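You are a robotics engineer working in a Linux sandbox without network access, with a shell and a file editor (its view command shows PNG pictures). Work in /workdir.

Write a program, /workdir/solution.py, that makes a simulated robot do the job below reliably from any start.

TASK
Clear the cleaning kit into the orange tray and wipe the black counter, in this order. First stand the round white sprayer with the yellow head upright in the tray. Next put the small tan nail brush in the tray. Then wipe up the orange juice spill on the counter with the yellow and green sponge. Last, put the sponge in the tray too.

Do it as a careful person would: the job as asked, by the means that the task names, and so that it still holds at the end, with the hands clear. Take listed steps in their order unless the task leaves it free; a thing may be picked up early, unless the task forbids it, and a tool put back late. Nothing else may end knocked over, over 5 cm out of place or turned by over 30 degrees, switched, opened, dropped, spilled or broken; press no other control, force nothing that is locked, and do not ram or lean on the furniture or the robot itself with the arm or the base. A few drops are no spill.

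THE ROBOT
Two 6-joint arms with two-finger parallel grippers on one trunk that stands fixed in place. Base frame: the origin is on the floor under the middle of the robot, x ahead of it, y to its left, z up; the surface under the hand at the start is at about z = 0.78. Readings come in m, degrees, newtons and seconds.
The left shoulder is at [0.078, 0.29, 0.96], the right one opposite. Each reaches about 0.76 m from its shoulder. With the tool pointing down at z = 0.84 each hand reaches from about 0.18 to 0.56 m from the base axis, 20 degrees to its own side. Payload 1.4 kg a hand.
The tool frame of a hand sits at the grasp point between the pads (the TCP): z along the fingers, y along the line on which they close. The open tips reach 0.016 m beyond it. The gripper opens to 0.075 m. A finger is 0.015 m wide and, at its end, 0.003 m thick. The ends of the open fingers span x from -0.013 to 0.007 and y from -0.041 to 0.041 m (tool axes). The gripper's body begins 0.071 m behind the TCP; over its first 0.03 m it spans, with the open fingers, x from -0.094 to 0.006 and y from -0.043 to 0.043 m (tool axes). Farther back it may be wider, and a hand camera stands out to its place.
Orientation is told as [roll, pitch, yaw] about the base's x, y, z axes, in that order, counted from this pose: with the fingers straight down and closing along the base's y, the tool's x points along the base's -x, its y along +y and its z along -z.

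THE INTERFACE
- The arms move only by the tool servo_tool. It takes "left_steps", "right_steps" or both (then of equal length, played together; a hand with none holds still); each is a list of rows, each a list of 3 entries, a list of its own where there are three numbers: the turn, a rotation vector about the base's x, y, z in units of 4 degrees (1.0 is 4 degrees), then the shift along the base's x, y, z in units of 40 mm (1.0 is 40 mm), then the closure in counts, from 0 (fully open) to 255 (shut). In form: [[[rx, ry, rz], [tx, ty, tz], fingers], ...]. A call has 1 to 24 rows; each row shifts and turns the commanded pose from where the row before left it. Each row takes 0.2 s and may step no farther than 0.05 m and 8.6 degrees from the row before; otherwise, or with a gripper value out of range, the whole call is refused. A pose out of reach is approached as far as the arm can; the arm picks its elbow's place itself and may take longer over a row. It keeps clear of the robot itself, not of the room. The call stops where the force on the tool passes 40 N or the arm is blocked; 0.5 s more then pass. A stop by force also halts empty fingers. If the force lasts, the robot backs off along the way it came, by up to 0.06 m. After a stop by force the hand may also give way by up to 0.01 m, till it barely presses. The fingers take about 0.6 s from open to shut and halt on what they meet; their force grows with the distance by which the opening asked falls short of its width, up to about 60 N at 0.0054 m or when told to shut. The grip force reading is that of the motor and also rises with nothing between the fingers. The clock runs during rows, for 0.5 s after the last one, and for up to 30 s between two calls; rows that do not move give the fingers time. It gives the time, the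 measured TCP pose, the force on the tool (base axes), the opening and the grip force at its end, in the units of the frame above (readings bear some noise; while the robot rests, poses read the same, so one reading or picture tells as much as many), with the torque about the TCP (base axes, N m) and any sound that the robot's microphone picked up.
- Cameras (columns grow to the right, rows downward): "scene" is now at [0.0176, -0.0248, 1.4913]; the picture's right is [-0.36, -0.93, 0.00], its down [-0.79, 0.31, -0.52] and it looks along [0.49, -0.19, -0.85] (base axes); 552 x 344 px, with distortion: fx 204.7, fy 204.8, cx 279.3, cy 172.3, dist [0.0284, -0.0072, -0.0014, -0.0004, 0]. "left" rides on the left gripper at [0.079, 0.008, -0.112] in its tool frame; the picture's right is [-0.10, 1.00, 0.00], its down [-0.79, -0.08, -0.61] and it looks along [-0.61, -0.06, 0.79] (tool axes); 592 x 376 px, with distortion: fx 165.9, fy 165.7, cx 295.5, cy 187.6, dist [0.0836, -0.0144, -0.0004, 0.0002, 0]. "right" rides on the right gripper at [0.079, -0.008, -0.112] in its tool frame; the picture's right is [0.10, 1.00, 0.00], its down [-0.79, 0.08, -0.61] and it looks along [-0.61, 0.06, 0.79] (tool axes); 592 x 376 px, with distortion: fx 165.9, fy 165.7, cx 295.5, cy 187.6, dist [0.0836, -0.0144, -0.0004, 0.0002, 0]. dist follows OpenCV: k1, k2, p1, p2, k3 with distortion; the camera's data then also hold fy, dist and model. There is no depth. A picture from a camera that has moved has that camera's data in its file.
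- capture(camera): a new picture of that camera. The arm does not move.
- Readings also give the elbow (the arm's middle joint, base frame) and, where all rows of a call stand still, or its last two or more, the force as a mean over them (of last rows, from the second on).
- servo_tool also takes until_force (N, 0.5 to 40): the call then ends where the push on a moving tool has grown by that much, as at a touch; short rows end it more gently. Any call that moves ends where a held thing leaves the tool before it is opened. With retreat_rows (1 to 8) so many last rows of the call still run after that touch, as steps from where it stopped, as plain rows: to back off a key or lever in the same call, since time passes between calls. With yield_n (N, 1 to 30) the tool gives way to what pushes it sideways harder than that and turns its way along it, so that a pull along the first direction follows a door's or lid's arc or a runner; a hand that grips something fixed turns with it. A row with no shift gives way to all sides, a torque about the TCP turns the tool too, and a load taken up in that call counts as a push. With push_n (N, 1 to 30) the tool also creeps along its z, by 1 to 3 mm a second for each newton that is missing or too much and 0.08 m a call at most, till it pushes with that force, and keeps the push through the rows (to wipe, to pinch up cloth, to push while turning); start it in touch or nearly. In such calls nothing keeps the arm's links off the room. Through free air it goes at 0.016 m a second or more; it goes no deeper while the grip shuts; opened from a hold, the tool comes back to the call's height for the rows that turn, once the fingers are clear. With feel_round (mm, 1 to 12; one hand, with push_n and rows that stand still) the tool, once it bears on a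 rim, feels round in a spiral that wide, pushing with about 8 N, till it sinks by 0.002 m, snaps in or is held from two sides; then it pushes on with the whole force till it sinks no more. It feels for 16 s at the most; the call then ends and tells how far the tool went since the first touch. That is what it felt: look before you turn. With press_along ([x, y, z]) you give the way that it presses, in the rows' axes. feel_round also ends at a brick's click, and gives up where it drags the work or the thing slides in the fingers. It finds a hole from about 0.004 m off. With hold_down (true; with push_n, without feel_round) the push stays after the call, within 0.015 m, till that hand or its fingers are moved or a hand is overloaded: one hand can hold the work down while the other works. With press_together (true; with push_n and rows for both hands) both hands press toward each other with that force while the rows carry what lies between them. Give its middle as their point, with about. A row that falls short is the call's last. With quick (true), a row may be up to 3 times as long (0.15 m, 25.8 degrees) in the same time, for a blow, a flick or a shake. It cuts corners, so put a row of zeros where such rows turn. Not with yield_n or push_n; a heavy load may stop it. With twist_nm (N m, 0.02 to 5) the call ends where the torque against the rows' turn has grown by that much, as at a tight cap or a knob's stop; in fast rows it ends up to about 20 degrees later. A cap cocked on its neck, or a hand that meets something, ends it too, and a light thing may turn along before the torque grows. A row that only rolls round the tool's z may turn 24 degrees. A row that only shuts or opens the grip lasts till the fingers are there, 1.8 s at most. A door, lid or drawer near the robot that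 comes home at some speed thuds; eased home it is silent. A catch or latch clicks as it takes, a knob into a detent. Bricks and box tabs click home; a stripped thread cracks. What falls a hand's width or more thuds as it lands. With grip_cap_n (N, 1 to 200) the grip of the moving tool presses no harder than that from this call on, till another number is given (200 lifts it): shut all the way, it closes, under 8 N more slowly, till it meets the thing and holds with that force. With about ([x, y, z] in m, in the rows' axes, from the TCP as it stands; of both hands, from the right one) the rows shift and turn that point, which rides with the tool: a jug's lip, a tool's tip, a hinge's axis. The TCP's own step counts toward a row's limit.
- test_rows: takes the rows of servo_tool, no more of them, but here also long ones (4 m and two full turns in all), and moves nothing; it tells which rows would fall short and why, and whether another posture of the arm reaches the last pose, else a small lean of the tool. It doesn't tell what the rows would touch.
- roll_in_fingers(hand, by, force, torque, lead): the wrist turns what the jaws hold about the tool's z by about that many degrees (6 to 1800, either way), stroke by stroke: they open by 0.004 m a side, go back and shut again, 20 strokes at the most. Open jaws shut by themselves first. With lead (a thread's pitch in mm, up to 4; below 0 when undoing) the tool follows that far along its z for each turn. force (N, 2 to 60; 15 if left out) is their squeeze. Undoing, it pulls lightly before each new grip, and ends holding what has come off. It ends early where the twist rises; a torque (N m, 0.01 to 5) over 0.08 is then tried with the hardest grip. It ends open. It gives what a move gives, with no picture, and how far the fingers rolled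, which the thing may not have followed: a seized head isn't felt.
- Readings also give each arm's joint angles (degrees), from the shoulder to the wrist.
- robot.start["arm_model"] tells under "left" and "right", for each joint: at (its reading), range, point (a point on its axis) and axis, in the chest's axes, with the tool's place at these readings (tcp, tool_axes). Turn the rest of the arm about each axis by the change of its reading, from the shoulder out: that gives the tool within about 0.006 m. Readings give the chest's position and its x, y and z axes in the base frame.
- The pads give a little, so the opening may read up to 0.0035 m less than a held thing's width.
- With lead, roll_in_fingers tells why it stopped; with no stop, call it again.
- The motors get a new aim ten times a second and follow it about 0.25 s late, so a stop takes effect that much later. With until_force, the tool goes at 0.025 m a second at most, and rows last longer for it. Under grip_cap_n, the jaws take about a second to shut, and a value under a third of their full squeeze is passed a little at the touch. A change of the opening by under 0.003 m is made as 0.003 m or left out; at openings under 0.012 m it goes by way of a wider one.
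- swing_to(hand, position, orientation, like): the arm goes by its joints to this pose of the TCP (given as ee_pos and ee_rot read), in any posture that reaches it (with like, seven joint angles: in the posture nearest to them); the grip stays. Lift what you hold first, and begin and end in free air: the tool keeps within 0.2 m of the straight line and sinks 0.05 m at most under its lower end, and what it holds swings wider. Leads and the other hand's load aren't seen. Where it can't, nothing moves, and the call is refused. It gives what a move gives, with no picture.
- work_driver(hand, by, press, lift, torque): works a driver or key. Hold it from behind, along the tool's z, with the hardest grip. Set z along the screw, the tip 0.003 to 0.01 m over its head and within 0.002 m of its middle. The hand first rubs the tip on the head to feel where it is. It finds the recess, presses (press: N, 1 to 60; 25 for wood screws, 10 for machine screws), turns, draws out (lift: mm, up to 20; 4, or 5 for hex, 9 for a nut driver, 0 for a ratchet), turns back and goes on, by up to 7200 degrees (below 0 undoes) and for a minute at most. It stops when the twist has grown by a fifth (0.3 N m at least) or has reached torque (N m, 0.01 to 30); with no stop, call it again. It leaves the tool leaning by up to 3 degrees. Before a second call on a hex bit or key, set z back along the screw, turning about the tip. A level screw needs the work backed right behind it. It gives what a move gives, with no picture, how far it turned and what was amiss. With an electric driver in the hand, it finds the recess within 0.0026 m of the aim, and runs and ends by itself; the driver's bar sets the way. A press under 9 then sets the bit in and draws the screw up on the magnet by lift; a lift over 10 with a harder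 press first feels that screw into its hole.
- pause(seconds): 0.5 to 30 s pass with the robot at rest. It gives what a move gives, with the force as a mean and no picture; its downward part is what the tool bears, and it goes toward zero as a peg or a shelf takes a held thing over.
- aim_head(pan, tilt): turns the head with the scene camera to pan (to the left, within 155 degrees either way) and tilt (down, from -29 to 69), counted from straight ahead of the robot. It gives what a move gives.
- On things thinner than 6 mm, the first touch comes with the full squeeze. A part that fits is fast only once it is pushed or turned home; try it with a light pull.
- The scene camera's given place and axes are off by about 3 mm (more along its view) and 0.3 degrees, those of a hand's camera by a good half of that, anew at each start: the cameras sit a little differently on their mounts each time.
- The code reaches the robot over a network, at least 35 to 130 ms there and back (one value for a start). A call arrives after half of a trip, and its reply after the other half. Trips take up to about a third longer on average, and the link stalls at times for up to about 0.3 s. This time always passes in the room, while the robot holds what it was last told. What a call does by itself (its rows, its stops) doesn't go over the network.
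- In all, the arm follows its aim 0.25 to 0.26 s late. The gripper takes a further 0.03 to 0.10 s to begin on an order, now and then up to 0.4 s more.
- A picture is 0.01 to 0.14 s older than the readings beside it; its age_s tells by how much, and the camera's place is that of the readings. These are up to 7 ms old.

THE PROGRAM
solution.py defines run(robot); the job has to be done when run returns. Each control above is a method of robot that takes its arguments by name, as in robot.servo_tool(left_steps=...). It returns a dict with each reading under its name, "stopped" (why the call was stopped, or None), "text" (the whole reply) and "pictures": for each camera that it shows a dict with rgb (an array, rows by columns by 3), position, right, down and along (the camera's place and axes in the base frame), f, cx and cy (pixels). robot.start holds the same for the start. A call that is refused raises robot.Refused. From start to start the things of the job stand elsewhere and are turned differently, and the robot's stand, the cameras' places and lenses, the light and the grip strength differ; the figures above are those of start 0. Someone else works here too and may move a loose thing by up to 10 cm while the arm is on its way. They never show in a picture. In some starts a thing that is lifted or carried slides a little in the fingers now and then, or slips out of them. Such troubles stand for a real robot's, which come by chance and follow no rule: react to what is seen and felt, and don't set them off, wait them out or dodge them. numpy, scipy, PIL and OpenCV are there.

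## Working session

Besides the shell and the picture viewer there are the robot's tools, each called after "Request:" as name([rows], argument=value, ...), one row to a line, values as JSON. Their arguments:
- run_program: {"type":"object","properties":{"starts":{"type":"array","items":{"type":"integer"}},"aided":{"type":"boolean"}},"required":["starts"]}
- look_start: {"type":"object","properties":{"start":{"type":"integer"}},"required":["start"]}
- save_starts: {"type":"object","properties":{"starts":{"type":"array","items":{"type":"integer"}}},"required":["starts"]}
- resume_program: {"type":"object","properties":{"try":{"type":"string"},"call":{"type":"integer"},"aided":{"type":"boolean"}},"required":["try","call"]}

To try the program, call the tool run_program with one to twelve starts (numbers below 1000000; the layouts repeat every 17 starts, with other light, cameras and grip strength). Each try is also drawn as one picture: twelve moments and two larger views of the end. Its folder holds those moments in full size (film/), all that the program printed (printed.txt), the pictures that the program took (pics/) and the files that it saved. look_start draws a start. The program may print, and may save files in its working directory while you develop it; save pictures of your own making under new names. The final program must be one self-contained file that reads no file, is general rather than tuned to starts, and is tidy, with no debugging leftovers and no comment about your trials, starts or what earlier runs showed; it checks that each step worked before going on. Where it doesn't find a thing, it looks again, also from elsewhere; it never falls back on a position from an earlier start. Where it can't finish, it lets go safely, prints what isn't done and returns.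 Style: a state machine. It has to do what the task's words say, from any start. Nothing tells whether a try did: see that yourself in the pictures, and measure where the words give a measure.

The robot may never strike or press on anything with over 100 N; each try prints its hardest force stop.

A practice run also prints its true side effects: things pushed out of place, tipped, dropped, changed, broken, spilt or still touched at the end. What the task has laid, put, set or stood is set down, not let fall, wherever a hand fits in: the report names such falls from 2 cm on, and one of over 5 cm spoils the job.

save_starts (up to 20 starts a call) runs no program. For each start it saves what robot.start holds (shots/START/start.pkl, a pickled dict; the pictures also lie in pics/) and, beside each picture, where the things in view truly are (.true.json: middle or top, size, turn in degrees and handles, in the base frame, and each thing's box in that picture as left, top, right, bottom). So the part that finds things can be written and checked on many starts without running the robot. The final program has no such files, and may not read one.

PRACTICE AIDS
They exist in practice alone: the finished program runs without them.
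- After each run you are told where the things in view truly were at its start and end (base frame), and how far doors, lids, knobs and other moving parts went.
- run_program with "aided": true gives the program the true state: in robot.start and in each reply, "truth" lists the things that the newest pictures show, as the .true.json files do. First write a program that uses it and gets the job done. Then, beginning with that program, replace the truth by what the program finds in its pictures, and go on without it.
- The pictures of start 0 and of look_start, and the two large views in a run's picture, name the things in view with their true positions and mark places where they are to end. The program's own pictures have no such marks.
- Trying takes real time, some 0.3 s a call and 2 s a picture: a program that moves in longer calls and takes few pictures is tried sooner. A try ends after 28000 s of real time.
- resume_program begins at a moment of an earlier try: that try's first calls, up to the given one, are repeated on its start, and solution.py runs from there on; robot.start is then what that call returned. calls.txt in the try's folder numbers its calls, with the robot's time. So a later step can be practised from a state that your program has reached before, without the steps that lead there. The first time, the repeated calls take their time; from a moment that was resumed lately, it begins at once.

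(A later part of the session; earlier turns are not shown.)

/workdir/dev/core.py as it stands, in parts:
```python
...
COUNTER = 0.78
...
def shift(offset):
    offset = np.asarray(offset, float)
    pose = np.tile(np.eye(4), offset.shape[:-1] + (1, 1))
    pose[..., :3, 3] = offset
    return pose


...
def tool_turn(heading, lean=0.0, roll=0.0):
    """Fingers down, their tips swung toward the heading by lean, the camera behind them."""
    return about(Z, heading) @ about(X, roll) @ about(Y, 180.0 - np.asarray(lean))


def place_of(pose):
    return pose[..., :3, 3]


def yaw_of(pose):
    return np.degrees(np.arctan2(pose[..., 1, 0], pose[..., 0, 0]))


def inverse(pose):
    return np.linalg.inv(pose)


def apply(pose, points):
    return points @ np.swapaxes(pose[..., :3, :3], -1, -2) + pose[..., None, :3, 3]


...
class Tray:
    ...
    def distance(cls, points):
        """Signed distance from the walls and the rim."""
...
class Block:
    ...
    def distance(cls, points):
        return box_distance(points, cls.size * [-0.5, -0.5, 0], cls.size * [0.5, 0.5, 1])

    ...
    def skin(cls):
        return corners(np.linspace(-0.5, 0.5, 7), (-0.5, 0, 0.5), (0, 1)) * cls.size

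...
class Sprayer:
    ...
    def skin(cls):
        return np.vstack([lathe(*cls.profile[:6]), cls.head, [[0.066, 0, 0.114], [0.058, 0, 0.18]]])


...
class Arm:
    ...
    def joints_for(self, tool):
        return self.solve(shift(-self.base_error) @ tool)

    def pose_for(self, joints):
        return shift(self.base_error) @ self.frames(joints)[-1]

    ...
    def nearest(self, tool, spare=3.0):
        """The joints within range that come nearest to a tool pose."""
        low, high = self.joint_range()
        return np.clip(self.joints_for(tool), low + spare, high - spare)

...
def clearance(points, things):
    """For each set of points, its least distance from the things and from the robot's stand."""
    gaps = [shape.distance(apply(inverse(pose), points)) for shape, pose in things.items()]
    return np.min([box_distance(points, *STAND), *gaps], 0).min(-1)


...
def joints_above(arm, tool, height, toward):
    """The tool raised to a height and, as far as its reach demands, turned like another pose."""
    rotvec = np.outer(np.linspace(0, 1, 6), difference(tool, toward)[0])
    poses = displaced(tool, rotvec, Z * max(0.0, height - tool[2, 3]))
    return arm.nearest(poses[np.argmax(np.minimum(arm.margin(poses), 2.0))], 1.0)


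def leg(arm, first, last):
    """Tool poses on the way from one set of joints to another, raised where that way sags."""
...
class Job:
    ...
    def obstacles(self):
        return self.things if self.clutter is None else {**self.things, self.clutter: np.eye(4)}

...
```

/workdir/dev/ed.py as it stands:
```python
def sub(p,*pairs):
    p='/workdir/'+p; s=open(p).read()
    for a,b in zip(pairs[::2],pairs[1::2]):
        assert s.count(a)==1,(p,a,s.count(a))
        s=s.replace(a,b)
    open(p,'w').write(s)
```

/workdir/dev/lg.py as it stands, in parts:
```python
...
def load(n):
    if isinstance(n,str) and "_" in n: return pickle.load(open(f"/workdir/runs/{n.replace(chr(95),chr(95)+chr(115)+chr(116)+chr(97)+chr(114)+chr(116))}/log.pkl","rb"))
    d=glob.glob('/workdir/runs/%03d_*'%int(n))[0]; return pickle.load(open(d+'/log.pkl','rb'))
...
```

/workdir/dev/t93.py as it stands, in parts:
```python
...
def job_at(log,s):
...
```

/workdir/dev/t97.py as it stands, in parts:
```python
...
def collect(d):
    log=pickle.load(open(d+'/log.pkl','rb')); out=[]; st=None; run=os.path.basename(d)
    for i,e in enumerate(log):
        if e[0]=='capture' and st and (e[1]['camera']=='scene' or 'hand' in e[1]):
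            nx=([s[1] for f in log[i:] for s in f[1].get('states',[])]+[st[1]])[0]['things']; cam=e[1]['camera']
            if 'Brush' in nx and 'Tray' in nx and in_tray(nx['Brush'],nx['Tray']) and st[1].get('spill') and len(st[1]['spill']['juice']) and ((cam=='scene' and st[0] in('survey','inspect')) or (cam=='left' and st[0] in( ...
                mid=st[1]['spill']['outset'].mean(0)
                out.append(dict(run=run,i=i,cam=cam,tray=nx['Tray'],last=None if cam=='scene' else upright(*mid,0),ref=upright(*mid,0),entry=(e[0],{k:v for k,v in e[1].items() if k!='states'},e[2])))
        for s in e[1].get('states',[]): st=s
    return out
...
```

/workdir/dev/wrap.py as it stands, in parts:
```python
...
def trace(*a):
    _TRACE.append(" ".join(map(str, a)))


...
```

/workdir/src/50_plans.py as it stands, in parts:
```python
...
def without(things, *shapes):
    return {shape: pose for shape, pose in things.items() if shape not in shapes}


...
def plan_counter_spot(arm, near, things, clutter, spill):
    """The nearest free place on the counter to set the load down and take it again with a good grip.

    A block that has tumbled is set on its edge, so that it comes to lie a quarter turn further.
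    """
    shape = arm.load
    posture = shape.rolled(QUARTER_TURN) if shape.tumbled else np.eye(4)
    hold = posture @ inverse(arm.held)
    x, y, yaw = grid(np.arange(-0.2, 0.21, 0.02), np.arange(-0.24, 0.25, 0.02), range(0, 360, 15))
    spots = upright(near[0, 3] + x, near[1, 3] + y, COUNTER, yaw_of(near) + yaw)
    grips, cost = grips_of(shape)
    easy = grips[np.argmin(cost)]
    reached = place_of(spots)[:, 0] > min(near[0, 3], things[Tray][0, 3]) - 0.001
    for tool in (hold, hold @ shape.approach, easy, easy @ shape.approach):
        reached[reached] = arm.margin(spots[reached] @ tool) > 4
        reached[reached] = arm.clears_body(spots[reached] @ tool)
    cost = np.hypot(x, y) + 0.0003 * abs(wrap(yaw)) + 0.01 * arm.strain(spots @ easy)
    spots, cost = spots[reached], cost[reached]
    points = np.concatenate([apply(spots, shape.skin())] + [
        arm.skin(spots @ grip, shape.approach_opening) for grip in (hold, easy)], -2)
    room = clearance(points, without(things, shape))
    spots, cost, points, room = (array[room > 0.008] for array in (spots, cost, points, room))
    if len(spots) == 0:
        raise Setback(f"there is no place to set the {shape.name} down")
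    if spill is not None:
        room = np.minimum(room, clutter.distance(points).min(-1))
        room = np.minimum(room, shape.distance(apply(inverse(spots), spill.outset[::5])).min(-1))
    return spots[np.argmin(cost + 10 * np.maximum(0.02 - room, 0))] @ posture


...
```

```bash
cd /workdir && cat dev/wrap.py; cat src/20_shapes.py
```

```text
# ================================================================ DEV WRAPPER
import pickle, traceback, time
np.set_printoptions(precision=4, suppress=True, linewidth=200)
_TRACE = []


def trace(*a):
    _TRACE.append(" ".join(map(str, a)))


class Logged:
    def __init__(self, robot):
        self._robot, self.start, self.Refused = robot, robot.start, robot.Refused
        self.log = [("start", {}, robot.start)]

    def __getattr__(self, name):
        def call(**kw):
            reply = getattr(self._robot, name)(**kw)
            self.log.append((name, kw, reply))
            n = len(self.log) - 1
            if name == "capture":
                trace(f"  #{n} capture {kw['camera']}")
            else:
                side = "left" if "left_steps" in kw else "right" if "right_steps" in kw else kw.get("hand", "left")
                extra = [l for l in reply["text"].split("\n") if not any(l.startswith(k) for k in ("time_s", "left_", "right_", "chest", "head")) and "joints allow" not in l]
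                opts = {k: v for k, v in kw.items() if not k.endswith("steps")}
                trace(f"  #{n} t{reply.get('time_s')} {name[:5]} {side[0]} x{len(kw.get(side + '_steps', []))} {opts or ''}", *(reply.get(side + k) for k in ("_ee_pos", "_ee_rot", "_wrist_force", "_opening", "_grip_force")), reply.get("stopped") or "", extra or "")
            return reply
        return call


def _wrapped(inner):
    def run(robot):
        logged = Logged(robot)
        try:
            inner(logged)
        except Exception:
            print(traceback.format_exc())
        finally:
            trace("cpu", time.process_time())
            pickle.dump(logged.log, open("log.pkl", "wb"))
            open("trace.txt", "w").write("\n".join(_TRACE) + "\n")
    return run


if "run" in globals():
    run = _wrapped(run)


_look = Arm.look


def _logged_look(self):
    view = _look(self)
    log = getattr(self.robot, "log", None)
    if log is not None:
        log[-1][1].update(cam=view.pose.copy(), hand=self.pose, opening=self.opening, errors=(self.joint_error, self.base_error), load=self.load and self.load.__name__, held=getattr(self, "held", None))
    return view


Arm.look = _logged_look


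def tilt_of(pose):
    return np.degrees(np.arccos(np.clip(pose[..., 2, 2], -1, 1)))


def _short(p):
    return None if p is None else "(%.3f %.3f %.3f y%.0f t%.0f)" % (*place_of(p), yaw_of(p), tilt_of(p))


def _state(name):
    inner = getattr(Job, name)

    def state(self):
        log = self.robot.log
        snap = dict(things={k.__name__: v for k, v in self.things.items()}, shape=self.shape and self.shape.__name__, grip=self.grip, aim=self.aim, side=self.arm and self.arm.side,
                    arms={a.side: dict(joint_error=a.joint_error, base_error=a.base_error, closure=a.closure, load=a.load and a.load.__name__, held=a.held, calibrated=a.calibrated, read_pose=a.read_pose, opening=a.opening, grip_force=a.grip_force) for a in self.arms},
                    spill=self.spill and dict(vars(self.spill)), clutter=self.clutter and dict(vars(self.clutter)))
        log[-1][1].setdefault("states", []).append((name, snap))
        trace("STATE", name, snap["shape"], {k: _short(v) for k, v in snap["things"].items()}, "juice", self.spill and len(self.spill.juice), "cpu %.1f" % time.process_time())
        try:
            return inner(self)
        except Setback as e:
            trace("SETBACK", e)
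            raise
    state.__name__ = name
    setattr(Job, name, state)


for _n in "survey search choose nudge calibrate reach grasp put_back set_aside wipe inspect stow recover give_up finish right_it".split():
    if hasattr(Job, _n):
        _state(_n)


def _traced(owner, name, show):
    inner = owner[name] if isinstance(owner, dict) else getattr(owner, name)

    def f(*a, **k):
        out = inner(*a, **k)
        trace("   ", name, show(out, *a))
        return out
    if isinstance(owner, dict):
        owner[name] = f
    else:
        setattr(owner, name, f)


_traced(globals(), "find_held", lambda o, v, s, t, h: None if o is None else difference(inverse(h), inverse(o)))
_traced(globals(), "plan_spot", lambda o, *a: _short(o))
_traced(globals(), "plan_counter_spot", lambda o, *a: _short(o))
_traced(globals(), "plan_strokes", lambda o, *a: [[_short(e) for e in s] for s in o])
_traced(globals(), "plan_grips", lambda o, *a: o and "lean %.0f roll %.0f yaw %.0f" % (*np.degrees(np.arcsin(o[0][:2, 2])), yaw_of(o[0])))
_traced(globals(), "find_tray", lambda o, *a: _short(o))
_traced(globals(), "sponge_lies_flat", lambda o, *a: o)
_traced(globals(), "plan_nudge", lambda o, *a: o and [_short(p) for p in o])
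_traced(Job, "look_closely", lambda o, j, e: j.shape.__name__ + _short(o))
_traced(Arm, "calibrate", lambda o, a, *r: (o, a.joint_error, a.base_error))


_settle = Arm.settle


def _logged_settle(self, goal, *a, **k):
    _GOAL.append(goal)
    try:
        return _settle(self, goal, *a, **k)
    finally:
        _GOAL.pop()


_GOAL = []
Arm.settle = _logged_settle
_move = Arm.move


def _logged_move(self, goal, *a, **k):
    out = _move(self, goal, *a, **k)
    _TRACE[-1] += " err " + " ".join("%.1f" % v for v in 1000 * place_of(inverse(goal) @ self.pose))
    return out


Arm.move = _logged_move
_creep = Arm.creep


def _looking_creep(self, *a, **k):
    out = _creep(self, *a, **k)
    self.look()
    return out


Arm.creep = _looking_creep
# ---------------------------------------------------------------- shapes
# A thing's frame lies in the middle of its underside, x along its length (or its nozzle).
# "parts" gives, for each colour, the convex solids that make up its outline. "width" is the opening
# of the fingers that hold it, "give" how far it may be squashed, and "approach" where the hand
# comes from, in the tool's frame.

class Tray:
    name = "tray"
    floor, rim = 0.004, 0.058
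    brim = 0.027   # how far the rim reaches out beyond the floor
    half_floor = np.array([0.112, 0.080])
    parts = {"orange": [
        np.vstack([slab(0.276, 0.213, 0.021, 0.0485, 0.0535), slab(0.265, 0.202, 0.016, rim)]),
        np.vstack([slab(0.222, 0.163, 0.011, 0.0005), slab(0.260, 0.194, 0.011, 0.052)])]}

    @classmethod
    def beside(cls, points):
        """Signed distance from the floor's outline, as seen from above."""
        return box_distance(points[..., :2], -cls.half_floor, cls.half_floor)

    @classmethod
    def distance(cls, points):
        """Signed distance from the walls and the rim."""
        out, height = cls.beside(points), points[..., 2]
        flare = 0.014 * np.clip(height / 0.05, 0, 1)
        wall = np.maximum(np.maximum(flare - out, out - flare - 0.005), height - cls.rim)
        lip = box_distance(np.stack([out, height], -1), [0.014, 0.048], [cls.brim, cls.rim])
        return np.minimum(wall, lip)


def in_tray(pose, tray):
    return bool(Tray.beside(place_of(inverse(tray) @ pose)) < 0)


class Block:
    """A box-like thing of two "layers", its top first, that is taken across its width."""
    approach, headroom = shift([0, 0, -0.07]), 0.0
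    best_lean, tumbled, symmetric = 20, False, True

    @classmethod
    def distance(cls, points):
        return box_distance(points, cls.size * [-0.5, -0.5, 0], cls.size * [0.5, 0.5, 1])

    @classmethod
    def skin(cls):
        return corners(np.linspace(-0.5, 0.5, 7), (-0.5, 0, 0.5), (0, 1)) * cls.size

    @classmethod
    def rolled(cls, angle):
        """The block's pose when it is rolled about its length by the angle and rests on a surface."""
        pose = about(X, angle) @ shift(-Z * cls.size[2] / 2)
        return raised(pose, -apply(pose, np.vstack(list(cls.layers.values())))[:, 2].min())

    @classmethod
    def rolled_layers(cls, angle):
        return {colour: apply(cls.rolled(angle), solid) for colour, solid in cls.layers.items()}


class Brush(Block):
    name = "nail brush"
    size = np.array([0.095, 0.036, 0.034])
    width, grip_opening, give = 0.036, 0.0, 0.0
    approach_opening, release_opening, fingertips_at = 0.062, 0.048, 0.008
    layers = {"tan": np.vstack([slab(0.0946, 0.0356, 0.012, 0.018, 0.0295),
                                slab(0.0866, 0.0276, 0.008, 0.0135, 0.034)]),
              "white": slab(0.074, 0.024, 0.004, 0.0, 0.0135)}
    parts = {"tan": [layers["tan"]]}


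class BrushOnSide(Brush):
    """A block that has tumbled is taken by its upper edge; on its side, its top faces along y."""
    size, layers = Brush.size[[0, 2, 1]], Brush.rolled_layers(-90)
    parts = {"tan": [layers["tan"]]}
    best_lean, tumbled, symmetric, fingertips_at = 0, True, False, 0.02


class BrushOnBack(Brush):
    layers = Brush.rolled_layers(180)
    parts = {"pale tan": [layers["tan"]]}   # the wood is seen through the bristles
    best_lean, tumbled, fingertips_at = 0, True, 0.02


class Sponge(Block):
    name = "sponge"
    size = np.array([0.094, 0.064, 0.032])
    width, grip_opening, give = 0.041, 0.041, 0.006
    approach_opening, release_opening, fingertips_at = 0.075, 0.075, 0.009
    layers = {"green": slab(0.0905, 0.062, 0.003, 0.023, 0.031),
              "yellow": slab(0.0905, 0.062, 0.003, 0.0, 0.023)}
    parts = {"sponge": [slab(0.0905, 0.062, 0.003, 0.002, 0.0295)]}


class SpongeOnSide(Sponge):
    size, layers = Sponge.size[[0, 2, 1]], Sponge.rolled_layers(-90)
    parts = {"sponge": [np.vstack(list(layers.values()))]}
    width, grip_opening, approach_opening, release_opening = 0.02, 0.02, 0.06, 0.05
    best_lean, tumbled, symmetric, fingertips_at = 0, True, False, 0.042


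class SpongeOnBack(Sponge):
    layers = Sponge.rolled_layers(180)
    best_lean, tumbled, fingertips_at = 0, True, 0.016


class BrushTop(Brush):
    """In the tray the sides take on its orange, and only the top keeps its own colour."""
    parts = {"tan": [np.vstack([slab(0.0946, 0.0356, 0.012, 0.027), slab(0.0866, 0.0276, 0.008, 0.034)])]}


class SpongeTop(Sponge):
    parts = {"green": [slab(0.0905, 0.062, 0.003, 0.026, 0.031)]}


TUMBLED = {Brush: (BrushOnSide, BrushOnBack), Sponge: (SpongeOnSide, SpongeOnBack)}


class Sprayer:
    name, tumbled, symmetric = "sprayer", False, False
    width, grip_opening, give = 0.02, 0.0, 0.0
    approach_opening, release_opening = 0.06, 0.05
    approach, headroom = shift([0.04, 0, -0.045]), 0.035
    profile = ((0.036, 0), (0.040, 0.015), (0.044, 0.05), (0.0435, 0.065), (0.040, 0.08),
               (0.032, 0.097), (0.021, 0.109), (0.013, 0.114))
    head = np.array([[x, y, z] for y in (-0.0075, 0.0075) for x, z in (
        (-0.023, 0.163), (-0.022, 0.175), (-0.003, 0.189), (0.047, 0.188), (0.047, 0.174),
        (0.005, 0.164))])
    parts = {"yellow": [head, lathe((0.0098, 0.143), (0.0098, 0.166))],
             "white": [lathe(*profile), lathe((0.013, 0.11), (0.013, 0.125))]}

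    @classmethod
    def distance(cls, points):
        off_axis = np.hypot(points[..., 0], points[..., 1])
        along = points[..., 2] - np.clip(points[..., 2], 0.02, 0.07)
        return np.min([np.hypot(off_axis, along) - 0.045,
                       box_distance(points, [-0.016, -0.016, 0.11], [0.016, 0.016, 0.145]),
                       box_distance(points, [-0.024, -0.01, 0.143], [0.058, 0.01, 0.19]),
                       box_distance(points, [0.025, -0.006, 0.112], [0.066, 0.006, 0.17])], 0)

    @classmethod
    def skin(cls):
        return np.vstack([lathe(*cls.profile[:6]), cls.head, [[0.066, 0, 0.114], [0.058, 0, 0.18]]])


class Gripper:
    """The hand's shape in its tool frame."""
    widest = 0.075
    # Cross-sections of a finger: z, x of its back and front edges, thickness.
    finger = np.array([[0.016, -0.008, 0.007, 0.003], [-0.005, -0.022, 0.008, 0.007],
                       [-0.045, -0.051, 0.011, 0.018], [-0.066, -0.060, 0.010, 0.024]])

    @classmethod
    def solids(cls, opening):
        """The convex solids that hide part of the hand camera's picture."""
        half = opening / 2
        solids = [corners((-0.094, 0.006), (-0.048, 0.048), (-0.085, -0.06)),
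                  corners((-0.075, -0.014), (-0.03, 0.03), (-0.18, -0.07)),
                  corners((-0.094, 0.01), (-half - 0.024, half + 0.024), (-0.07, -0.06))]
        for side in (-1, 1):
            solids.append(np.vstack([corners((back, front), (side * half, side * (half + t)), (z,))
                                     for z, back, front, t in cls.finger]))
        return solids

    @classmethod
    def fingers(cls, opening):
        depth = np.linspace(-0.016, 0.056, 10)
        back, front, thick = (np.interp(depth, -cls.finger[:, 0], cls.finger[:, k]) for k in (1, 2, 3))
        return np.vstack([corners((b, (b + f) / 2, f), side * (opening / 2 + np.array([0, t])), (-d,))
                          for d, b, f, t in zip(depth, back, front, thick) for side in (-1, 1)])

    @classmethod
    def body(cls, opening):
        half = max(0.048, opening / 2 + 0.024)
        return np.vstack([
            corners(np.linspace(-0.094, 0.01, 6), np.linspace(-half, half, 7), (-0.058,)),
            corners((-0.094, -0.044, 0.006), (-0.045, 0, 0.045), (-0.08, -0.10)),
            corners((-0.074, -0.014), (-0.025, 0.025), (-0.125, -0.15)),
            corners((0.02, 0.045), (-0.012, 0.012), (-0.116,)),
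            corners((0.071, 0.086, 0.101), (-0.021, 0.021), (-0.136, -0.107))])
```

```bash
cd /workdir && ls runs | tail -5; cat > dev/t100.py <<'EOF'
from t93 import *
log=load('048_119005')
for i,e in enumerate(log):
    for n,s in e[1].get('states',[]):
        if n=='survey' and 20<i<35:
            J=job_at(log,s); arm=J.arms[1]
            print(i,arm.pose, arm.opening, arm.load, arm.joints_for(arm.pose).round())
            pts=arm.skin(arm.pose,arm.opening)
            for k,p in J.obstacles().items(): print(getattr(k,'name','clutter'),k.distance(apply(inverse(p),pts)).min())
            goal = shift([0.25, -0.46 * arm.sign, 1.03]) @ tool_turn(-40.0 * arm.sign, 12.0)
            start=arm.pose; things=J.obstacles()
            for height in [0]+list(np.arange(.86,1.13,.02)):
                stations = [arm.joints_for(start), joints_above(arm, start, height, goal), joints_above(arm, goal, height, start), arm.nearest(goal, 1.0)]
                legs = [leg(arm, first, last) for first, last in zip(stations, stations[1:])]
                path = np.concatenate(legs + [[arm.pose_for(stations[-1])]])
                tools = np.concatenate([[start], path]); points = arm.skin(tools, arm.opening)
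                gaps = np.minimum(clearance(points, things), points[..., 2].min(-1) - COUNTER)
                print('%.2f'%height,gaps.round(3)[:12])
EOF
cd dev && python3 t100.py; grep -n "STATE\|SETB\|#2[0-9]\|#3[0-3]" ../runs/048_start119005/trace.txt | cut -c1-260 | head -50
```

```text
046_start119014
046_start119015
046_start119016
047_start119005
048_start119005
4:STATE survey Brush {'Tray': '(0.419 -0.072 0.780 y82 t0)', 'Sprayer': '(0.450 -0.143 0.784 y28 t0)', 'Sponge': '(0.625 0.195 0.780 y136 t0)'} juice 590 cpu 0.4
9:STATE choose Brush {'Tray': '(0.419 -0.072 0.780 y82 t0)', 'Sprayer': '(0.450 -0.143 0.784 y29 t0)', 'Brush': '(0.441 0.209 0.780 y22 t0)', 'Sponge': '(0.625 0.195 0.780 y136 t0)'} juice 499 cpu 1.9
12:STATE reach Brush {'Tray': '(0.419 -0.072 0.780 y82 t0)', 'Sprayer': '(0.450 -0.143 0.784 y29 t0)', 'Brush': '(0.441 0.209 0.780 y22 t0)', 'Sponge': '(0.625 0.195 0.780 y136 t0)'} juice 499 cpu 1.9
23:STATE grasp BrushOnSide {'Tray': '(0.419 -0.072 0.780 y82 t0)', 'Sprayer': '(0.450 -0.143 0.784 y29 t0)', 'Sponge': '(0.625 0.195 0.780 y136 t0)', 'BrushOnSide': '(0.445 0.198 0.780 y34 t0)'} juice 499 cpu 3.8
32:  #20 capture left
33:  #21 t117.3 servo l x6  [0.4388, 0.2067, 0.8183] [-0.8, 1.4, 35.7] [-3.2, -0.4, 1.0] 0.033 55.6  
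34:  #22 t118.6 servo l x4  [0.4395, 0.207, 0.8427] [-0.9, 1.4, 35.7] [5.3, -0.2, -2.0] 0.033 56.2  
35:  #23 capture left
36:STATE set_aside BrushOnSide {'Tray': '(0.419 -0.072 0.780 y82 t0)', 'Sprayer': '(0.450 -0.143 0.784 y29 t0)', 'Sponge': '(0.625 0.195 0.780 y136 t0)', 'BrushOnSide': '(0.446 0.196 0.780 y35 t0)'} juice 499 cpu 4.8
38:  #24 t124.2 servo l x24  [0.4294, 0.2598, 0.8576] [70.6, -0.5, -56.4] [-0.1, 0.0, 2.2] 0.033 56.2  
39:  #25 t125.1 servo l x2  [0.4276, 0.2607, 0.8351] [70.5, -0.3, -56.5] [-0.9, -0.7, 2.4] 0.033 56.2  
40:  #26 t125.9 servo l x1  [0.429, 0.2589, 0.8298] [71.2, -1.3, -56.0] [-2.5, 4.0, 3.5] 0.033 56.1   err -1.1 -0.5 0.3
41:  #27 capture left
42:  #28 t126.9 servo l x2  [0.4295, 0.259, 0.8176] [71.5, -1.3, -55.9] [-1.5, 1.5, 4.4] 0.033 55.5   err -1.4 0.4 0.5
43:  #29 capture left
44:  #30 t128.5 servo l x5  [0.429, 0.2586, 0.801] [71.5, -1.1, -55.9] [-1.8, 2.7, 5.0] 0.033 56.2   err -1.5 0.6 -0.2
45:  #31 t130.5 servo l x4  [0.4304, 0.259, 0.8053] [72.4, -1.3, -55.7] [0.4, 0.2, 1.1] 0.048 0.0  
46:  #32 t132.5 servo l x6  [0.3732, 0.22, 0.8199] [70.8, -0.9, -55.0] [-1.1, -0.9, -0.1] 0.048 0.1   err -0.8 -1.2 -0.1
47:STATE survey BrushOnSide {'Tray': '(0.419 -0.072 0.780 y82 t0)', 'Sprayer': '(0.450 -0.143 0.784 y29 t0)', 'Sponge': '(0.625 0.195 0.780 y136 t0)', 'BrushOnSide': '(0.460 0.266 0.794 y-55 t72)'} juice 499 cpu 5.0
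48:SETBACK the left hand finds no free way
49:STATE recover BrushOnSide {'Tray': '(0.419 -0.072 0.780 y82 t0)', 'Sprayer': '(0.450 -0.143 0.784 y29 t0)', 'Sponge': '(0.625 0.195 0.780 y136 t0)', 'BrushOnSide': '(0.460 0.266 0.794 y-55 t72)'} juice 499 cpu 5.1
50:  #33 t133.9 servo l x4  [0.3733, 0.2195, 0.82] [70.8, -1.1, -55.1] [0.4, 0.1, -1.9] 0.048 0.2  
52:STATE survey BrushOnSide {'Tray': '(0.419 -0.072 0.780 y82 t0)', 'Sprayer': '(0.450 -0.143 0.784 y29 t0)', 'Sponge': '(0.625 0.195 0.780 y136 t0)', 'BrushOnSide': '(0.460 0.266 0.794 y-55 t72)'} juice 499 cpu 5.1
56:STATE choose BrushOnSide {'Tray': '(0.416 -0.075 0.780 y84 t0)', 'Sprayer': '(0.449 -0.145 0.784 y32 t0)', 'Brush': '(0.438 0.258 0.780 y121 t0)', 'Sponge': '(0.625 0.195 0.780 y136 t0)'} juice 840 cpu 5.7
59:STATE reach Brush {'Tray': '(0.416 -0.075 0.780 y84 t0)', 'Sprayer': '(0.449 -0.145 0.784 y32 t0)', 'Brush': '(0.438 0.258 0.780 y121 t0)', 'Sponge': '(0.625 0.195 0.780 y136 t0)'} juice 840 cpu 5.7
65:STATE grasp Brush {'Tray': '(0.416 -0.075 0.780 y84 t0)', 'Sprayer': '(0.449 -0.145 0.784 y32 t0)', 'Sponge': '(0.625 0.195 0.780 y136 t0)', 'Brush': '(0.435 0.251 0.780 y119 t0)'} juice 840 cpu 6.2
80:STATE stow Brush {'Tray': '(0.416 -0.075 0.780 y84 t0)', 'Sprayer': '(0.449 -0.145 0.784 y32 t0)', 'Sponge': '(0.625 0.195 0.780 y136 t0)', 'Brush': '(0.437 0.251 0.780 y119 t0)'} juice 840 cpu 6.8
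93:STATE survey Brush {'Tray': '(0.416 -0.075 0.780 y84 t0)', 'Sprayer': '(0.449 -0.145 0.784 y32 t0)', 'Sponge': '(0.625 0.195 0.780 y136 t0)', 'Brush': '(0.466 -0.025 0.784 y84 t0)'} juice 840 cpu 9.0
97:STATE choose Brush {'Tray': '(0.416 -0.075 0.780 y84 t0)', 'Sprayer': '(0.449 -0.145 0.784 y30 t0)', 'Brush': '(0.470 -0.027 0.784 y84 t0)', 'Sponge': '(0.625 0.195 0.780 y136 t0)'} juice 915 cpu 9.5
100:STATE reach Sponge {'Tray': '(0.416 -0.075 0.780 y84 t0)', 'Sprayer': '(0.449 -0.145 0.784 y30 t0)', 'Brush': '(0.470 -0.027 0.784 y84 t0)', 'Sponge': '(0.625 0.195 0.780 y136 t0)'} juice 915 cpu 9.5
106:STATE grasp Sponge {'Tray': '(0.416 -0.075 0.780 y84 t0)', 'Sprayer': '(0.449 -0.145 0.784 y30 t0)', 'Brush': '(0.470 -0.027 0.784 y84 t0)', 'Sponge': '(0.619 0.194 0.780 y136 t0)'} juice 915 cpu 9.7
120:STATE wipe Sponge {'Tray': '(0.416 -0.075 0.780 y84 t0)', 'Sprayer': '(0.449 -0.145 0.784 y30 t0)', 'Brush': '(0.470 -0.027 0.784 y84 t0)', 'Sponge': '(0.620 0.193 0.780 y136 t0)'} juice 915 cpu 9.9
138:STATE inspect Sponge {'Tray': '(0.416 -0.075 0.780 y84 t0)', 'Sprayer': '(0.449 -0.145 0.784 y30 t0)', 'Brush': '(0.470 -0.027 0.784 y84 t0)', 'Sponge': '(0.620 0.193 0.780 y136 t0)'} juice 915 cpu 10.6
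142:STATE stow Sponge {'Tray': '(0.416 -0.075 0.780 y84 t0)', 'Sprayer': '(0.449 -0.145 0.784 y30 t0)', 'Brush': '(0.470 -0.027 0.784 y84 t0)', 'Sponge': '(0.620 0.193 0.780 y136 t0)'} juice 0 cpu 10.7
159:STATE survey Sponge {'Tray': '(0.416 -0.075 0.780 y84 t0)', 'Sprayer': '(0.449 -0.145 0.784 y30 t0)', 'Brush': '(0.470 -0.027 0.784 y84 t0)', 'Sponge': '(0.389 -0.042 0.784 y84 t0)'} juice 0 cpu 12.0
163:STATE choose Sponge {'Tray': '(0.416 -0.075 0.780 y84 t0)', 'Sprayer': '(0.449 -0.145 0.784 y30 t0)', 'Brush': '(0.471 -0.027 0.784 y85 t0)', 'Sponge': '(0.389 -0.047 0.784 y84 t0)'} juice 0 cpu 12.5
164:STATE finish Sponge {'Tray': '(0.416 -0.075 0.780 y84 t0)', 'Sprayer': '(0.449 -0.145 0.784 y30 t0)', 'Brush': '(0.471 -0.027 0.784 y85 t0)', 'Sponge': '(0.389 -0.047 0.784 y84 t0)'} juice 0 cpu 12.5Traceback (most recent call last):
  File "/workdir/dev/t100.py", line 6, in <module>
    J=job_at(log,s); arm=J.arms[1]
  File "/workdir/dev/t93.py", line 5, in job_at
    J=Job(R); J.things={getattr(core,k):v for k,v in s['things'].items()}; J.aim=s['aim']; J.grip=s['grip']; J.shape=s['shape'] and getattr(core,s['shape'])
  File "/workdir/dev/core.py", line 1478, in __init__
    self.arms = Arm(robot, "right"), Arm(robot, "left")
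                ~~~^^^^^^^^^^^^^^^^
  File "/workdir/dev/core.py", line 891, in __init__
    self.mount = inverse(self.read_pose) @ View(robot.start["pictures"][side]).pose
                                                ~~~~~~~~~~~~~~~~~~~~~~~^^^^^^
KeyError: 'right'
```

```bash
cd /workdir/dev && sed -i "s/^log=load('048_119005')/log=load('048_119005'); log[0]=load('046_119005')[0]/" t100.py && python3 t100.py
```

```text
32 [[-0.577   0.2502  0.7775  0.379 ]
 [ 0.8167  0.1758  0.5495  0.2073]
 [ 0.0008  0.9521 -0.3058  0.8207]
 [ 0.      0.      0.      1.    ]] 0.048 None [ 45.  34. 139. -22. 160. -30.]
tray 0.00799148952059477
sprayer 0.14112705487078392
sponge 0.16914567633038416
nail brush 0.05127945436322926
clutter 0.02241525180341645
0.00 [0.008 0.008 0.019 0.008 0.022 0.041 0.062 0.086 0.11  0.129 0.128 0.122]
0.86 [ 0.008 -0.     0.004  0.033  0.037  0.043  0.058  0.079  0.102  0.127  0.134  0.129]
0.88 [ 0.008 -0.     0.004  0.021  0.044  0.053  0.059  0.072  0.091  0.112  0.132  0.134]
0.90 [ 0.008 -0.003  0.016  0.034  0.051  0.069  0.075  0.086  0.103  0.123  0.134  0.135]
0.92 [ 0.008 -0.003  0.014  0.029  0.054  0.069  0.086  0.091  0.101  0.115  0.133  0.135]
0.94 [ 0.008 -0.002  0.012  0.026  0.05   0.074  0.087  0.102  0.106  0.115  0.128  0.137]
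0.96 [ 0.008 -0.002  0.011  0.024  0.048  0.071  0.094  0.106  0.117  0.122  0.129  0.14 ]
0.98 [ 0.008 -0.001  0.01   0.023  0.046  0.068  0.091  0.114  0.122  0.133  0.138  0.144]
1.00 [0.008 0.    0.01  0.032 0.057 0.083 0.108 0.132 0.138 0.147 0.154 0.157]
1.02 [0.008 0.001 0.008 0.029 0.054 0.079 0.104 0.127 0.151 0.155 0.162 0.17 ]
1.04 [0.008 0.001 0.007 0.028 0.052 0.077 0.101 0.124 0.147 0.171 0.171 0.176]
1.06 [0.008 0.002 0.006 0.026 0.05  0.074 0.098 0.121 0.144 0.167 0.191 0.191]
1.08 [ 0.008 -0.     0.007  0.032  0.058  0.084  0.11   0.134  0.16   0.185  0.211  0.211]
1.10 [0.008 0.    0.006 0.031 0.056 0.082 0.106 0.13  0.155 0.181 0.206 0.231]
1.12 [0.008 0.001 0.005 0.03  0.054 0.079 0.103 0.127 0.152 0.177 0.202 0.226]
34 [[-0.5754  0.2523  0.778   0.3241]
 [ 0.8179  0.1733  0.5487  0.1704]
 [ 0.0036  0.952  -0.306   0.8425]
 [ 0.      0.      0.      1.    ]] 0.048 None [ 58.  32. 128.  28. 162.   9.]
tray 0.0037746167107378104
sprayer 0.1540709900390524
sponge 0.2285556790130585
nail brush 0.12087586794075436
clutter 0.035570338763263466
0.00 [ 0.004 -0.002  0.022  0.044  0.067  0.066  0.073  0.088  0.105  0.104  0.113  0.126]
0.86 [0.004 0.007 0.011 0.028 0.055 0.077 0.077 0.085 0.099 0.103 0.108 0.119]
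0.88 [0.004 0.007 0.015 0.029 0.045 0.061 0.085 0.09  0.098 0.102 0.106 0.116]
0.90 [0.004 0.008 0.034 0.048 0.062 0.077 0.092 0.098 0.102 0.107 0.116 0.125]
0.92 [0.004 0.006 0.028 0.054 0.067 0.078 0.092 0.1   0.103 0.111 0.118 0.126]
0.94 [0.004 0.005 0.025 0.049 0.074 0.083 0.094 0.105 0.111 0.117 0.123 0.129]
0.96 [0.004 0.005 0.023 0.047 0.07  0.093 0.1   0.109 0.12  0.126 0.131 0.136]
0.98 [0.004 0.005 0.031 0.059 0.086 0.111 0.116 0.124 0.133 0.141 0.145 0.148]
1.00 [0.004 0.004 0.029 0.055 0.081 0.105 0.131 0.133 0.139 0.145 0.155 0.158]
1.02 [0.004 0.003 0.027 0.052 0.077 0.101 0.126 0.151 0.152 0.152 0.159 0.167]
1.04 [0.004 0.005 0.033 0.061 0.087 0.115 0.143 0.171 0.171 0.171 0.174 0.178]
1.06 [0.004 0.004 0.031 0.058 0.083 0.11  0.137 0.164 0.191 0.191 0.191 0.191]
1.08 [0.004 0.003 0.029 0.055 0.079 0.106 0.132 0.159 0.185 0.211 0.211 0.211]
1.10 [0.004 0.002 0.028 0.053 0.077 0.103 0.128 0.154 0.18  0.206 0.229 0.231]
1.12 [0.004 0.004 0.032 0.058 0.083 0.11  0.137 0.165 0.188 0.211 0.239 0.246]
```

```bash
cd /workdir/dev && cat > t101.py <<'EOF'
from t93 import *
import glob
for d in sorted(glob.glob('/workdir/runs/0[2-4]*_start*')):
    t=d+'/trace.txt'
    if not os.path.exists(t) or 'STATE set_aside' not in open(t).read(): continue
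    log=pickle.load(open(d+'/log.pkl','rb'))
    if 'right' not in log[0][2]['pictures']: log[0]=load('046_119005')[0]
    for i,e in enumerate(log):
        for n,s in e[1].get('states',[]):
            if n!='set_aside': continue
            try:
                J=job_at(log,s); arm=J.arm
                spot=plan_counter_spot(arm,J.aim,J.things,J.clutter,J.spill)
            except Exception as ex:
                print(d[-20:],i,s['shape'],'EXC',repr(ex)[:70]); continue
            tool=spot@inverse(arm.held)
            c=[clearance(arm.skin(t,arm.load.release_opening),without(J.things,arm.load)) for t in (tool,tool@arm.load.approach)]
            print(d[-20:],i,s['shape'],place_of(J.aim)[:2].round(3),round(yaw_of(J.aim)),'->',place_of(spot)[:2].round(3),round(yaw_of(spot)),np.round(c,3))
EOF
python3 t101.py > /tmp/a101.txt; cd .. && python3 - <<'EOF'
import sys; sys.path.insert(0,'dev')
from ed import sub
sub('src/50_plans.py','''        arm.skin(spots @ grip, shape.approach_opening) for grip in (hold, easy)], -2)''','''        arm.skin(spots @ grip, shape.approach_opening) for grip in (hold, hold @ shape.approach, easy)], -2)''')
EOF
python3 dev/build.py core && cd dev && python3 t101.py > /tmp/b101.txt; cat /tmp/a101.txt; diff /tmp/a101.txt /tmp/b101.txt
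```

```text
dir/runs/020_start17 88 Sponge [0.665 0.198] 146 -> [0.525 0.358] 101 [0.276 0.287]
dir/runs/020_start21 87 Sponge [0.678 0.287] 162 -> [0.498 0.407] 117 [0.199 0.237]
dir/runs/020_start22 91 Sponge [0.621 0.206] 136 -> [0.501 0.306] 91 [0.199 0.239]
dir/runs/020_start27 98 Sponge [0.703 0.193] 13 -> [0.543 0.333] -2 [0.167 0.151]
dir/runs/020_start33 90 Sponge [0.643 0.265] 12 -> [0.543 0.345] 12 [0.167 0.166]
/runs/021_start12012 110 Sponge [0.705 0.207] 14 -> [0.525 0.347] -1 [0.171 0.136]
r/runs/021_start6006 100 Sponge [0.613 0.214] 135 -> [0.493 0.334] 105 [0.218 0.254]
r/runs/024_start3003 21 BrushOnBack [0.329 0.294] -168 -> [0.443 0.266] -123 [0.083 0.027]
r/runs/024_start3003 53 BrushOnBack [0.35  0.247] 55 -> [0.422 0.318] -50 [0.025 0.017]
r/runs/024_start3003 92 BrushOnSide [0.349 0.248] -67 -> [0.423 0.299] -52 [0.02  0.013]
r/runs/025_start3003 21 BrushOnBack [0.329 0.294] -168 -> [0.485 0.329] -108 [0.106 0.043]
r/runs/026_start3003 21 BrushOnBack [0.329 0.294] -168 -> [0.485 0.329] -108 [0.105 0.042]
r/runs/026_start3003 51 BrushOnSide [0.454 0.338] -107 -> [0.49  0.333] -107 [0.109 0.045]
/runs/027_start31001 86 Sponge [0.71 0.19] 13 -> [0.55 0.33] -2 [0.167 0.156]
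/runs/027_start31008 85 Sponge [0.657 0.21 ] 147 -> [0.517 0.35 ] 102 [0.27  0.276]
/runs/027_start31012 88 Sponge [0.68  0.273] 164 -> [0.52  0.413] 119 [0.196 0.235]
/runs/028_start12012 91 Sponge [0.705 0.205] 11 -> [0.545 0.345] 11 [0.159 0.154]
r/runs/028_start6006 28 Sprayer [ 0.41  -0.323] 89 -> [ 0.41  -0.323] 59 [0.115 0.151]
r/runs/028_start6006 115 Sponge [0.612 0.214] 135 -> [0.492 0.294] 90 [0.191 0.231]
dir/runs/029_start44 116 Sponge [0.709 0.194] 13 -> [0.549 0.334] -2 [0.162 0.166]
kdir/runs/030_start2 21 SpongeOnBack [0.571 0.211] 50 -> [0.546 0.349] -100 [0.171 0.109]
kdir/runs/030_start2 51 SpongeOnBack [0.571 0.344] -99 -> [0.503 0.373] -54 [0.077 0.054]
kdir/runs/030_start2 80 SpongeOnBack [0.523 0.389] -54 -> [0.538 0.386] -99 [0.144 0.08 ]
kdir/runs/030_start2 107 SpongeOnBack [0.493 0.386] 82 -> [0.505 0.395] -53 [0.104 0.068]
kdir/runs/030_start2 134 SpongeOnBack [0.46  0.425] -104 -> [0.47  0.436] -44 [0.096 0.055]
kdir/runs/030_start2 163 SpongeOnBack [0.441 0.411] -38 -> [0.447 0.425] -23 [0.077 0.035]
kdir/runs/030_start2 189 SpongeOnSide [0.435 0.407] -35 -> [0.446 0.416] -20 [0.038 0.007]
/runs/031_start42004 29 Sprayer [ 0.359 -0.281] 90 -> [ 0.359 -0.281] 75 [0.103 0.153]
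/runs/031_start42006 93 Sponge [0.633 0.267] 11 -> [0.533 0.327] -4 [0.162 0.168]
/runs/031_start42007 85 Sponge [0.655 0.201] 145 -> [0.535 0.341] 100 [0.255 0.298]
/runs/031_start42011 90 Sponge [0.664 0.284] 164 -> [0.504 0.404] 104 [0.196 0.239]
/runs/031_start42012 96 Sponge [0.613 0.21 ] 135 -> [0.493 0.31 ] 90 [0.201 0.241]
/runs/032_start53005 87 Sponge [0.639 0.271] 12 -> [0.539 0.331] -3 [0.164 0.169]
/runs/032_start53006 86 Sponge [0.659 0.201] 146 -> [0.539 0.341] 101 [0.255 0.3  ]
/runs/032_start53010 86 Sponge [0.675 0.278] 164 -> [0.515 0.418] 119 [0.2  0.24]
/runs/032_start53011 29 Sprayer [ 0.41  -0.318] 90 -> [ 0.41  -0.318] 60 [0.114 0.149]
/runs/032_start53011 115 Sponge [0.61  0.205] 135 -> [0.49  0.305] 90 [0.198 0.238]
/runs/033_start64005 86 Sponge [0.661 0.198] 146 -> [0.541 0.358] 101 [0.273 0.304]
/runs/033_start64009 87 Sponge [0.68  0.282] 163 -> [0.52  0.422] 118 [0.202 0.241]
/runs/034_start75014 88 Sponge [0.705 0.198] 13 -> [0.545 0.338] 13 [0.153 0.15 ]
/runs/034_start75048 106 Sponge [0.708 0.194] 13 -> [0.548 0.334] 13 [0.158 0.152]
/runs/035_start75031 27 Sprayer [ 0.462 -0.271] 90 -> [ 0.462 -0.271] 75 [0.115 0.143]
/runs/035_start75031 115 Sponge [0.705 0.196] 14 -> [0.545 0.336] 14 [0.152 0.149]
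/runs/035_start86002 89 Sponge [0.634 0.27 ] 12 -> [0.594 0.27 ] 12 [0.095 0.093]
/runs/035_start86003 91 Sponge [0.657 0.203] 146 -> [0.537 0.343] 101 [0.253 0.298]
/runs/035_start86007 90 Sponge [0.672 0.273] 164 -> [0.532 0.393] 104 [0.182 0.221]
/runs/035_start86008 90 Sponge [0.616 0.202] 135 -> [0.496 0.322] 105 [0.208 0.245]
/runs/037_start86010 29 Sprayer [ 0.36 -0.27] 90 -> [ 0.36 -0.27] 75 [0.109 0.145]
/runs/037_start86013 86 Sponge [0.701 0.187] 13 -> [0.601 0.247] 13 [0.073 0.067]
/runs/037_start86044 29 Sprayer [ 0.362 -0.269] 90 -> [ 0.362 -0.269] 75 [0.115 0.143]
/runs/039_start97002 85 Sponge [0.667 0.2  ] 146 -> [0.527 0.36 ] 101 [0.27  0.289]
/runs/039_start97006 89 Sponge [0.679 0.264] 164 -> [0.539 0.404] 104 [0.191 0.23 ]
kdir/runs/041_start0 155 Sponge [0.667 0.204] 146 -> [0.527 0.364] 101 [0.276 0.29 ]
dir/runs/041_start15 264 Sponge [0.462 0.147] 5 -> [0.562 0.187] 65 [0.042 0.067]
kdir/runs/041_start2 223 Sponge [0.488 0.152] 162 -> [0.488 0.352] -93 [0.067 0.047]
kdir/runs/042_start0 128 Sponge [0.667 0.203] 146 -> [0.547 0.343] 101 [0.255 0.3  ]
kdir/runs/042_start0 217 Sponge [0.499 0.105] 166 -> [0.459 0.125] 76 [0.051 0.082]
dir/runs/042_start15 156 BrushOnSide [0.441 0.164] -6 -> [0.511 0.338] -36 [0.02  0.001]
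dir/runs/042_start15 233 Sponge [0.595 0.244] 16 -> [0.595 0.244] 16 [0.086 0.086]
kdir/runs/042_start2 253 Sponge [0.543 0.155] 15 -> [0.523 0.335] 0 [0.178 0.196]
kdir/runs/042_start5 136 Sponge [0.618 0.196] 135 -> [0.498 0.296] 90 [0.161 0.202]
dir/runs/044_start10 188 Sponge [0.707 0.197] 13 -> [0.547 0.337] -2 [0.164 0.155]
dir/runs/044_start10 287 Sponge [0.543 0.158] 14 -> [0.583 0.318] 29 [0.157 0.165]
dir/runs/044_start16 181 Sponge [0.634 0.264] 12 -> [0.594 0.264] 12 [0.094 0.092]
kdir/runs/044_start3 193 Sponge [0.562 0.234] 65 -> [0.562 0.234] 5 [0.058 0.087]
kdir/runs/044_start6 153 Brush [0.448 0.249] 42 -> [0.408 0.369] 27 [0.089 0.125]
runs/045_start108001 87 Sponge [0.66  0.205] 146 -> [0.54  0.345] 101 [0.256 0.301]
runs/045_start108003 117 Sponge [0.633 0.195] 32 -> [0.533 0.315] -13 [0.179 0.208]
runs/045_start108004 110 BrushOnSide [0.307 0.218] -40 -> [0.438 0.391] -40 [0.038 0.011]
runs/045_start108004 139 BrushOnSide [0.436 0.37 ] -41 -> [0.447 0.403] -41 [0.032 0.001]
runs/045_start108004 164 BrushOnBack [0.436 0.388] -42 -> [0.446 0.4  ] -42 [0.037 0.008]
runs/045_start108004 189 BrushOnSide [0.433 0.386] -44 -> [0.445 0.398] -44 [0.035 0.007]
runs/045_start108004 209 BrushOnBack [0.498 0.435] 117 -> [0.483 0.45 ] -18 [0.024 0.017]
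runs/045_start108004 245 BrushOnSide [0.454 0.512] -24 -> [0.461 0.527] -24 [0.097 0.079]
runs/045_start108005 89 Sponge [0.677 0.277] 164 -> [0.517 0.397] 104 [0.199 0.243]
runs/045_start108006 90 Sponge [0.613 0.206] 136 -> [0.493 0.306] 91 [0.206 0.246]
runs/046_start119005 167 BrushOnSide [0.446 0.197] 35 -> [0.46  0.267] -55 [0.021 0.011]
runs/046_start119005 227 BrushOnSide [0.442 0.199] 36 -> [0.453 0.292] -39 [0.021 0.009]
runs/046_start119006 102 Sponge [0.571 0.254] 105 -> [0.471 0.394] 120 [0.136 0.173]
runs/046_start119010 88 Sponge [0.708 0.2  ] 13 -> [0.548 0.34 ] 13 [0.154 0.149]
runs/047_start119005 24 BrushOnSide [0.446 0.197] 35 -> [0.46  0.267] -55 [0.021 0.009]
runs/048_start119005 23 BrushOnSide [0.446 0.196] 35 -> [0.46  0.266] -55 [0.02  0.009]
9,10c9,10
< r/runs/024_start3003 53 BrushOnBack [0.35  0.247] 55 -> [0.422 0.318] -50 [0.025 0.017]
< r/runs/024_start3003 92 BrushOnSide [0.349 0.248] -67 -> [0.423 0.299] -52 [0.02  0.013]
---
> r/runs/024_start3003 53 BrushOnBack [0.35  0.247] 55 -> [0.465 0.294] -65 [0.038 0.026]
> r/runs/024_start3003 92 BrushOnSide [0.349 0.248] -67 -> [0.465 0.275] -67 [0.031 0.02 ]
22c22
< kdir/runs/030_start2 51 SpongeOnBack [0.571 0.344] -99 -> [0.503 0.373] -54 [0.077 0.054]
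---
> kdir/runs/030_start2 51 SpongeOnBack [0.571 0.344] -99 -> [0.48  0.376] -39 [0.051 0.023]
24,25c24,25
< kdir/runs/030_start2 107 SpongeOnBack [0.493 0.386] 82 -> [0.505 0.395] -53 [0.104 0.068]
< kdir/runs/030_start2 134 SpongeOnBack [0.46  0.425] -104 -> [0.47  0.436] -44 [0.096 0.055]
---
> kdir/runs/030_start2 107 SpongeOnBack [0.493 0.386] 82 -> [0.508 0.384] -98 [0.118 0.055]
> kdir/runs/030_start2 134 SpongeOnBack [0.46  0.425] -104 -> [0.494 0.401] -104 [0.113 0.054]
27c27
< kdir/runs/030_start2 189 SpongeOnSide [0.435 0.407] -35 -> [0.446 0.416] -20 [0.038 0.007]
---
> kdir/runs/030_start2 189 SpongeOnSide [0.435 0.407] -35 -> [0.438 0.477] -5 [0.106 0.03 ]
58c58
< dir/runs/042_start15 156 BrushOnSide [0.441 0.164] -6 -> [0.511 0.338] -36 [0.02  0.001]
---
> dir/runs/042_start15 156 BrushOnSide [0.441 0.164] -6 -> [0.474 0.355] -51 [0.058 0.036]
69,73c69,73
< runs/045_start108004 110 BrushOnSide [0.307 0.218] -40 -> [0.438 0.391] -40 [0.038 0.011]
< runs/045_start108004 139 BrushOnSide [0.436 0.37 ] -41 -> [0.447 0.403] -41 [0.032 0.001]
< runs/045_start108004 164 BrushOnBack [0.436 0.388] -42 -> [0.446 0.4  ] -42 [0.037 0.008]
< runs/045_start108004 189 BrushOnSide [0.433 0.386] -44 -> [0.445 0.398] -44 [0.035 0.007]
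< runs/045_start108004 209 BrushOnBack [0.498 0.435] 117 -> [0.483 0.45 ] -18 [0.024 0.017]
---
> runs/045_start108004 110 BrushOnSide [0.307 0.218] -40 -> [0.458 0.411] -40 [0.056 0.026]
> runs/045_start108004 139 BrushOnSide [0.436 0.37 ] -41 -> [0.447 0.443] -41 [0.069 0.026]
> runs/045_start108004 164 BrushOnBack [0.436 0.388] -42 -> [0.446 0.42 ] -42 [0.057 0.022]
> runs/045_start108004 189 BrushOnSide [0.433 0.386] -44 -> [0.445 0.418] -44 [0.056 0.019]
> runs/045_start108004 209 BrushOnBack [0.498 0.435] 117 -> [0.487 0.448] -33 [0.051 0.024]
77,78c77,78
< runs/046_start119005 167 BrushOnSide [0.446 0.197] 35 -> [0.46  0.267] -55 [0.021 0.011]
< runs/046_start119005 227 BrushOnSide [0.442 0.199] 36 -> [0.453 0.292] -39 [0.021 0.009]
---
> runs/046_start119005 167 BrushOnSide [0.446 0.197] 35 -> [0.46  0.287] -55 [0.033 0.022]
> runs/046_start119005 227 BrushOnSide [0.442 0.199] 36 -> [0.496 0.289] -54 [0.049 0.032]
81,82c81,82
< runs/047_start119005 24 BrushOnSide [0.446 0.197] 35 -> [0.46  0.267] -55 [0.021 0.009]
< runs/048_start119005 23 BrushOnSide [0.446 0.196] 35 -> [0.46  0.266] -55 [0.02  0.009]
---
> runs/047_start119005 24 BrushOnSide [0.446 0.197] 35 -> [0.46  0.287] -55 [0.031 0.019]
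> runs/048_start119005 23 BrushOnSide [0.446 0.196] 35 -> [0.46  0.286] -55 [0.03  0.021]
```

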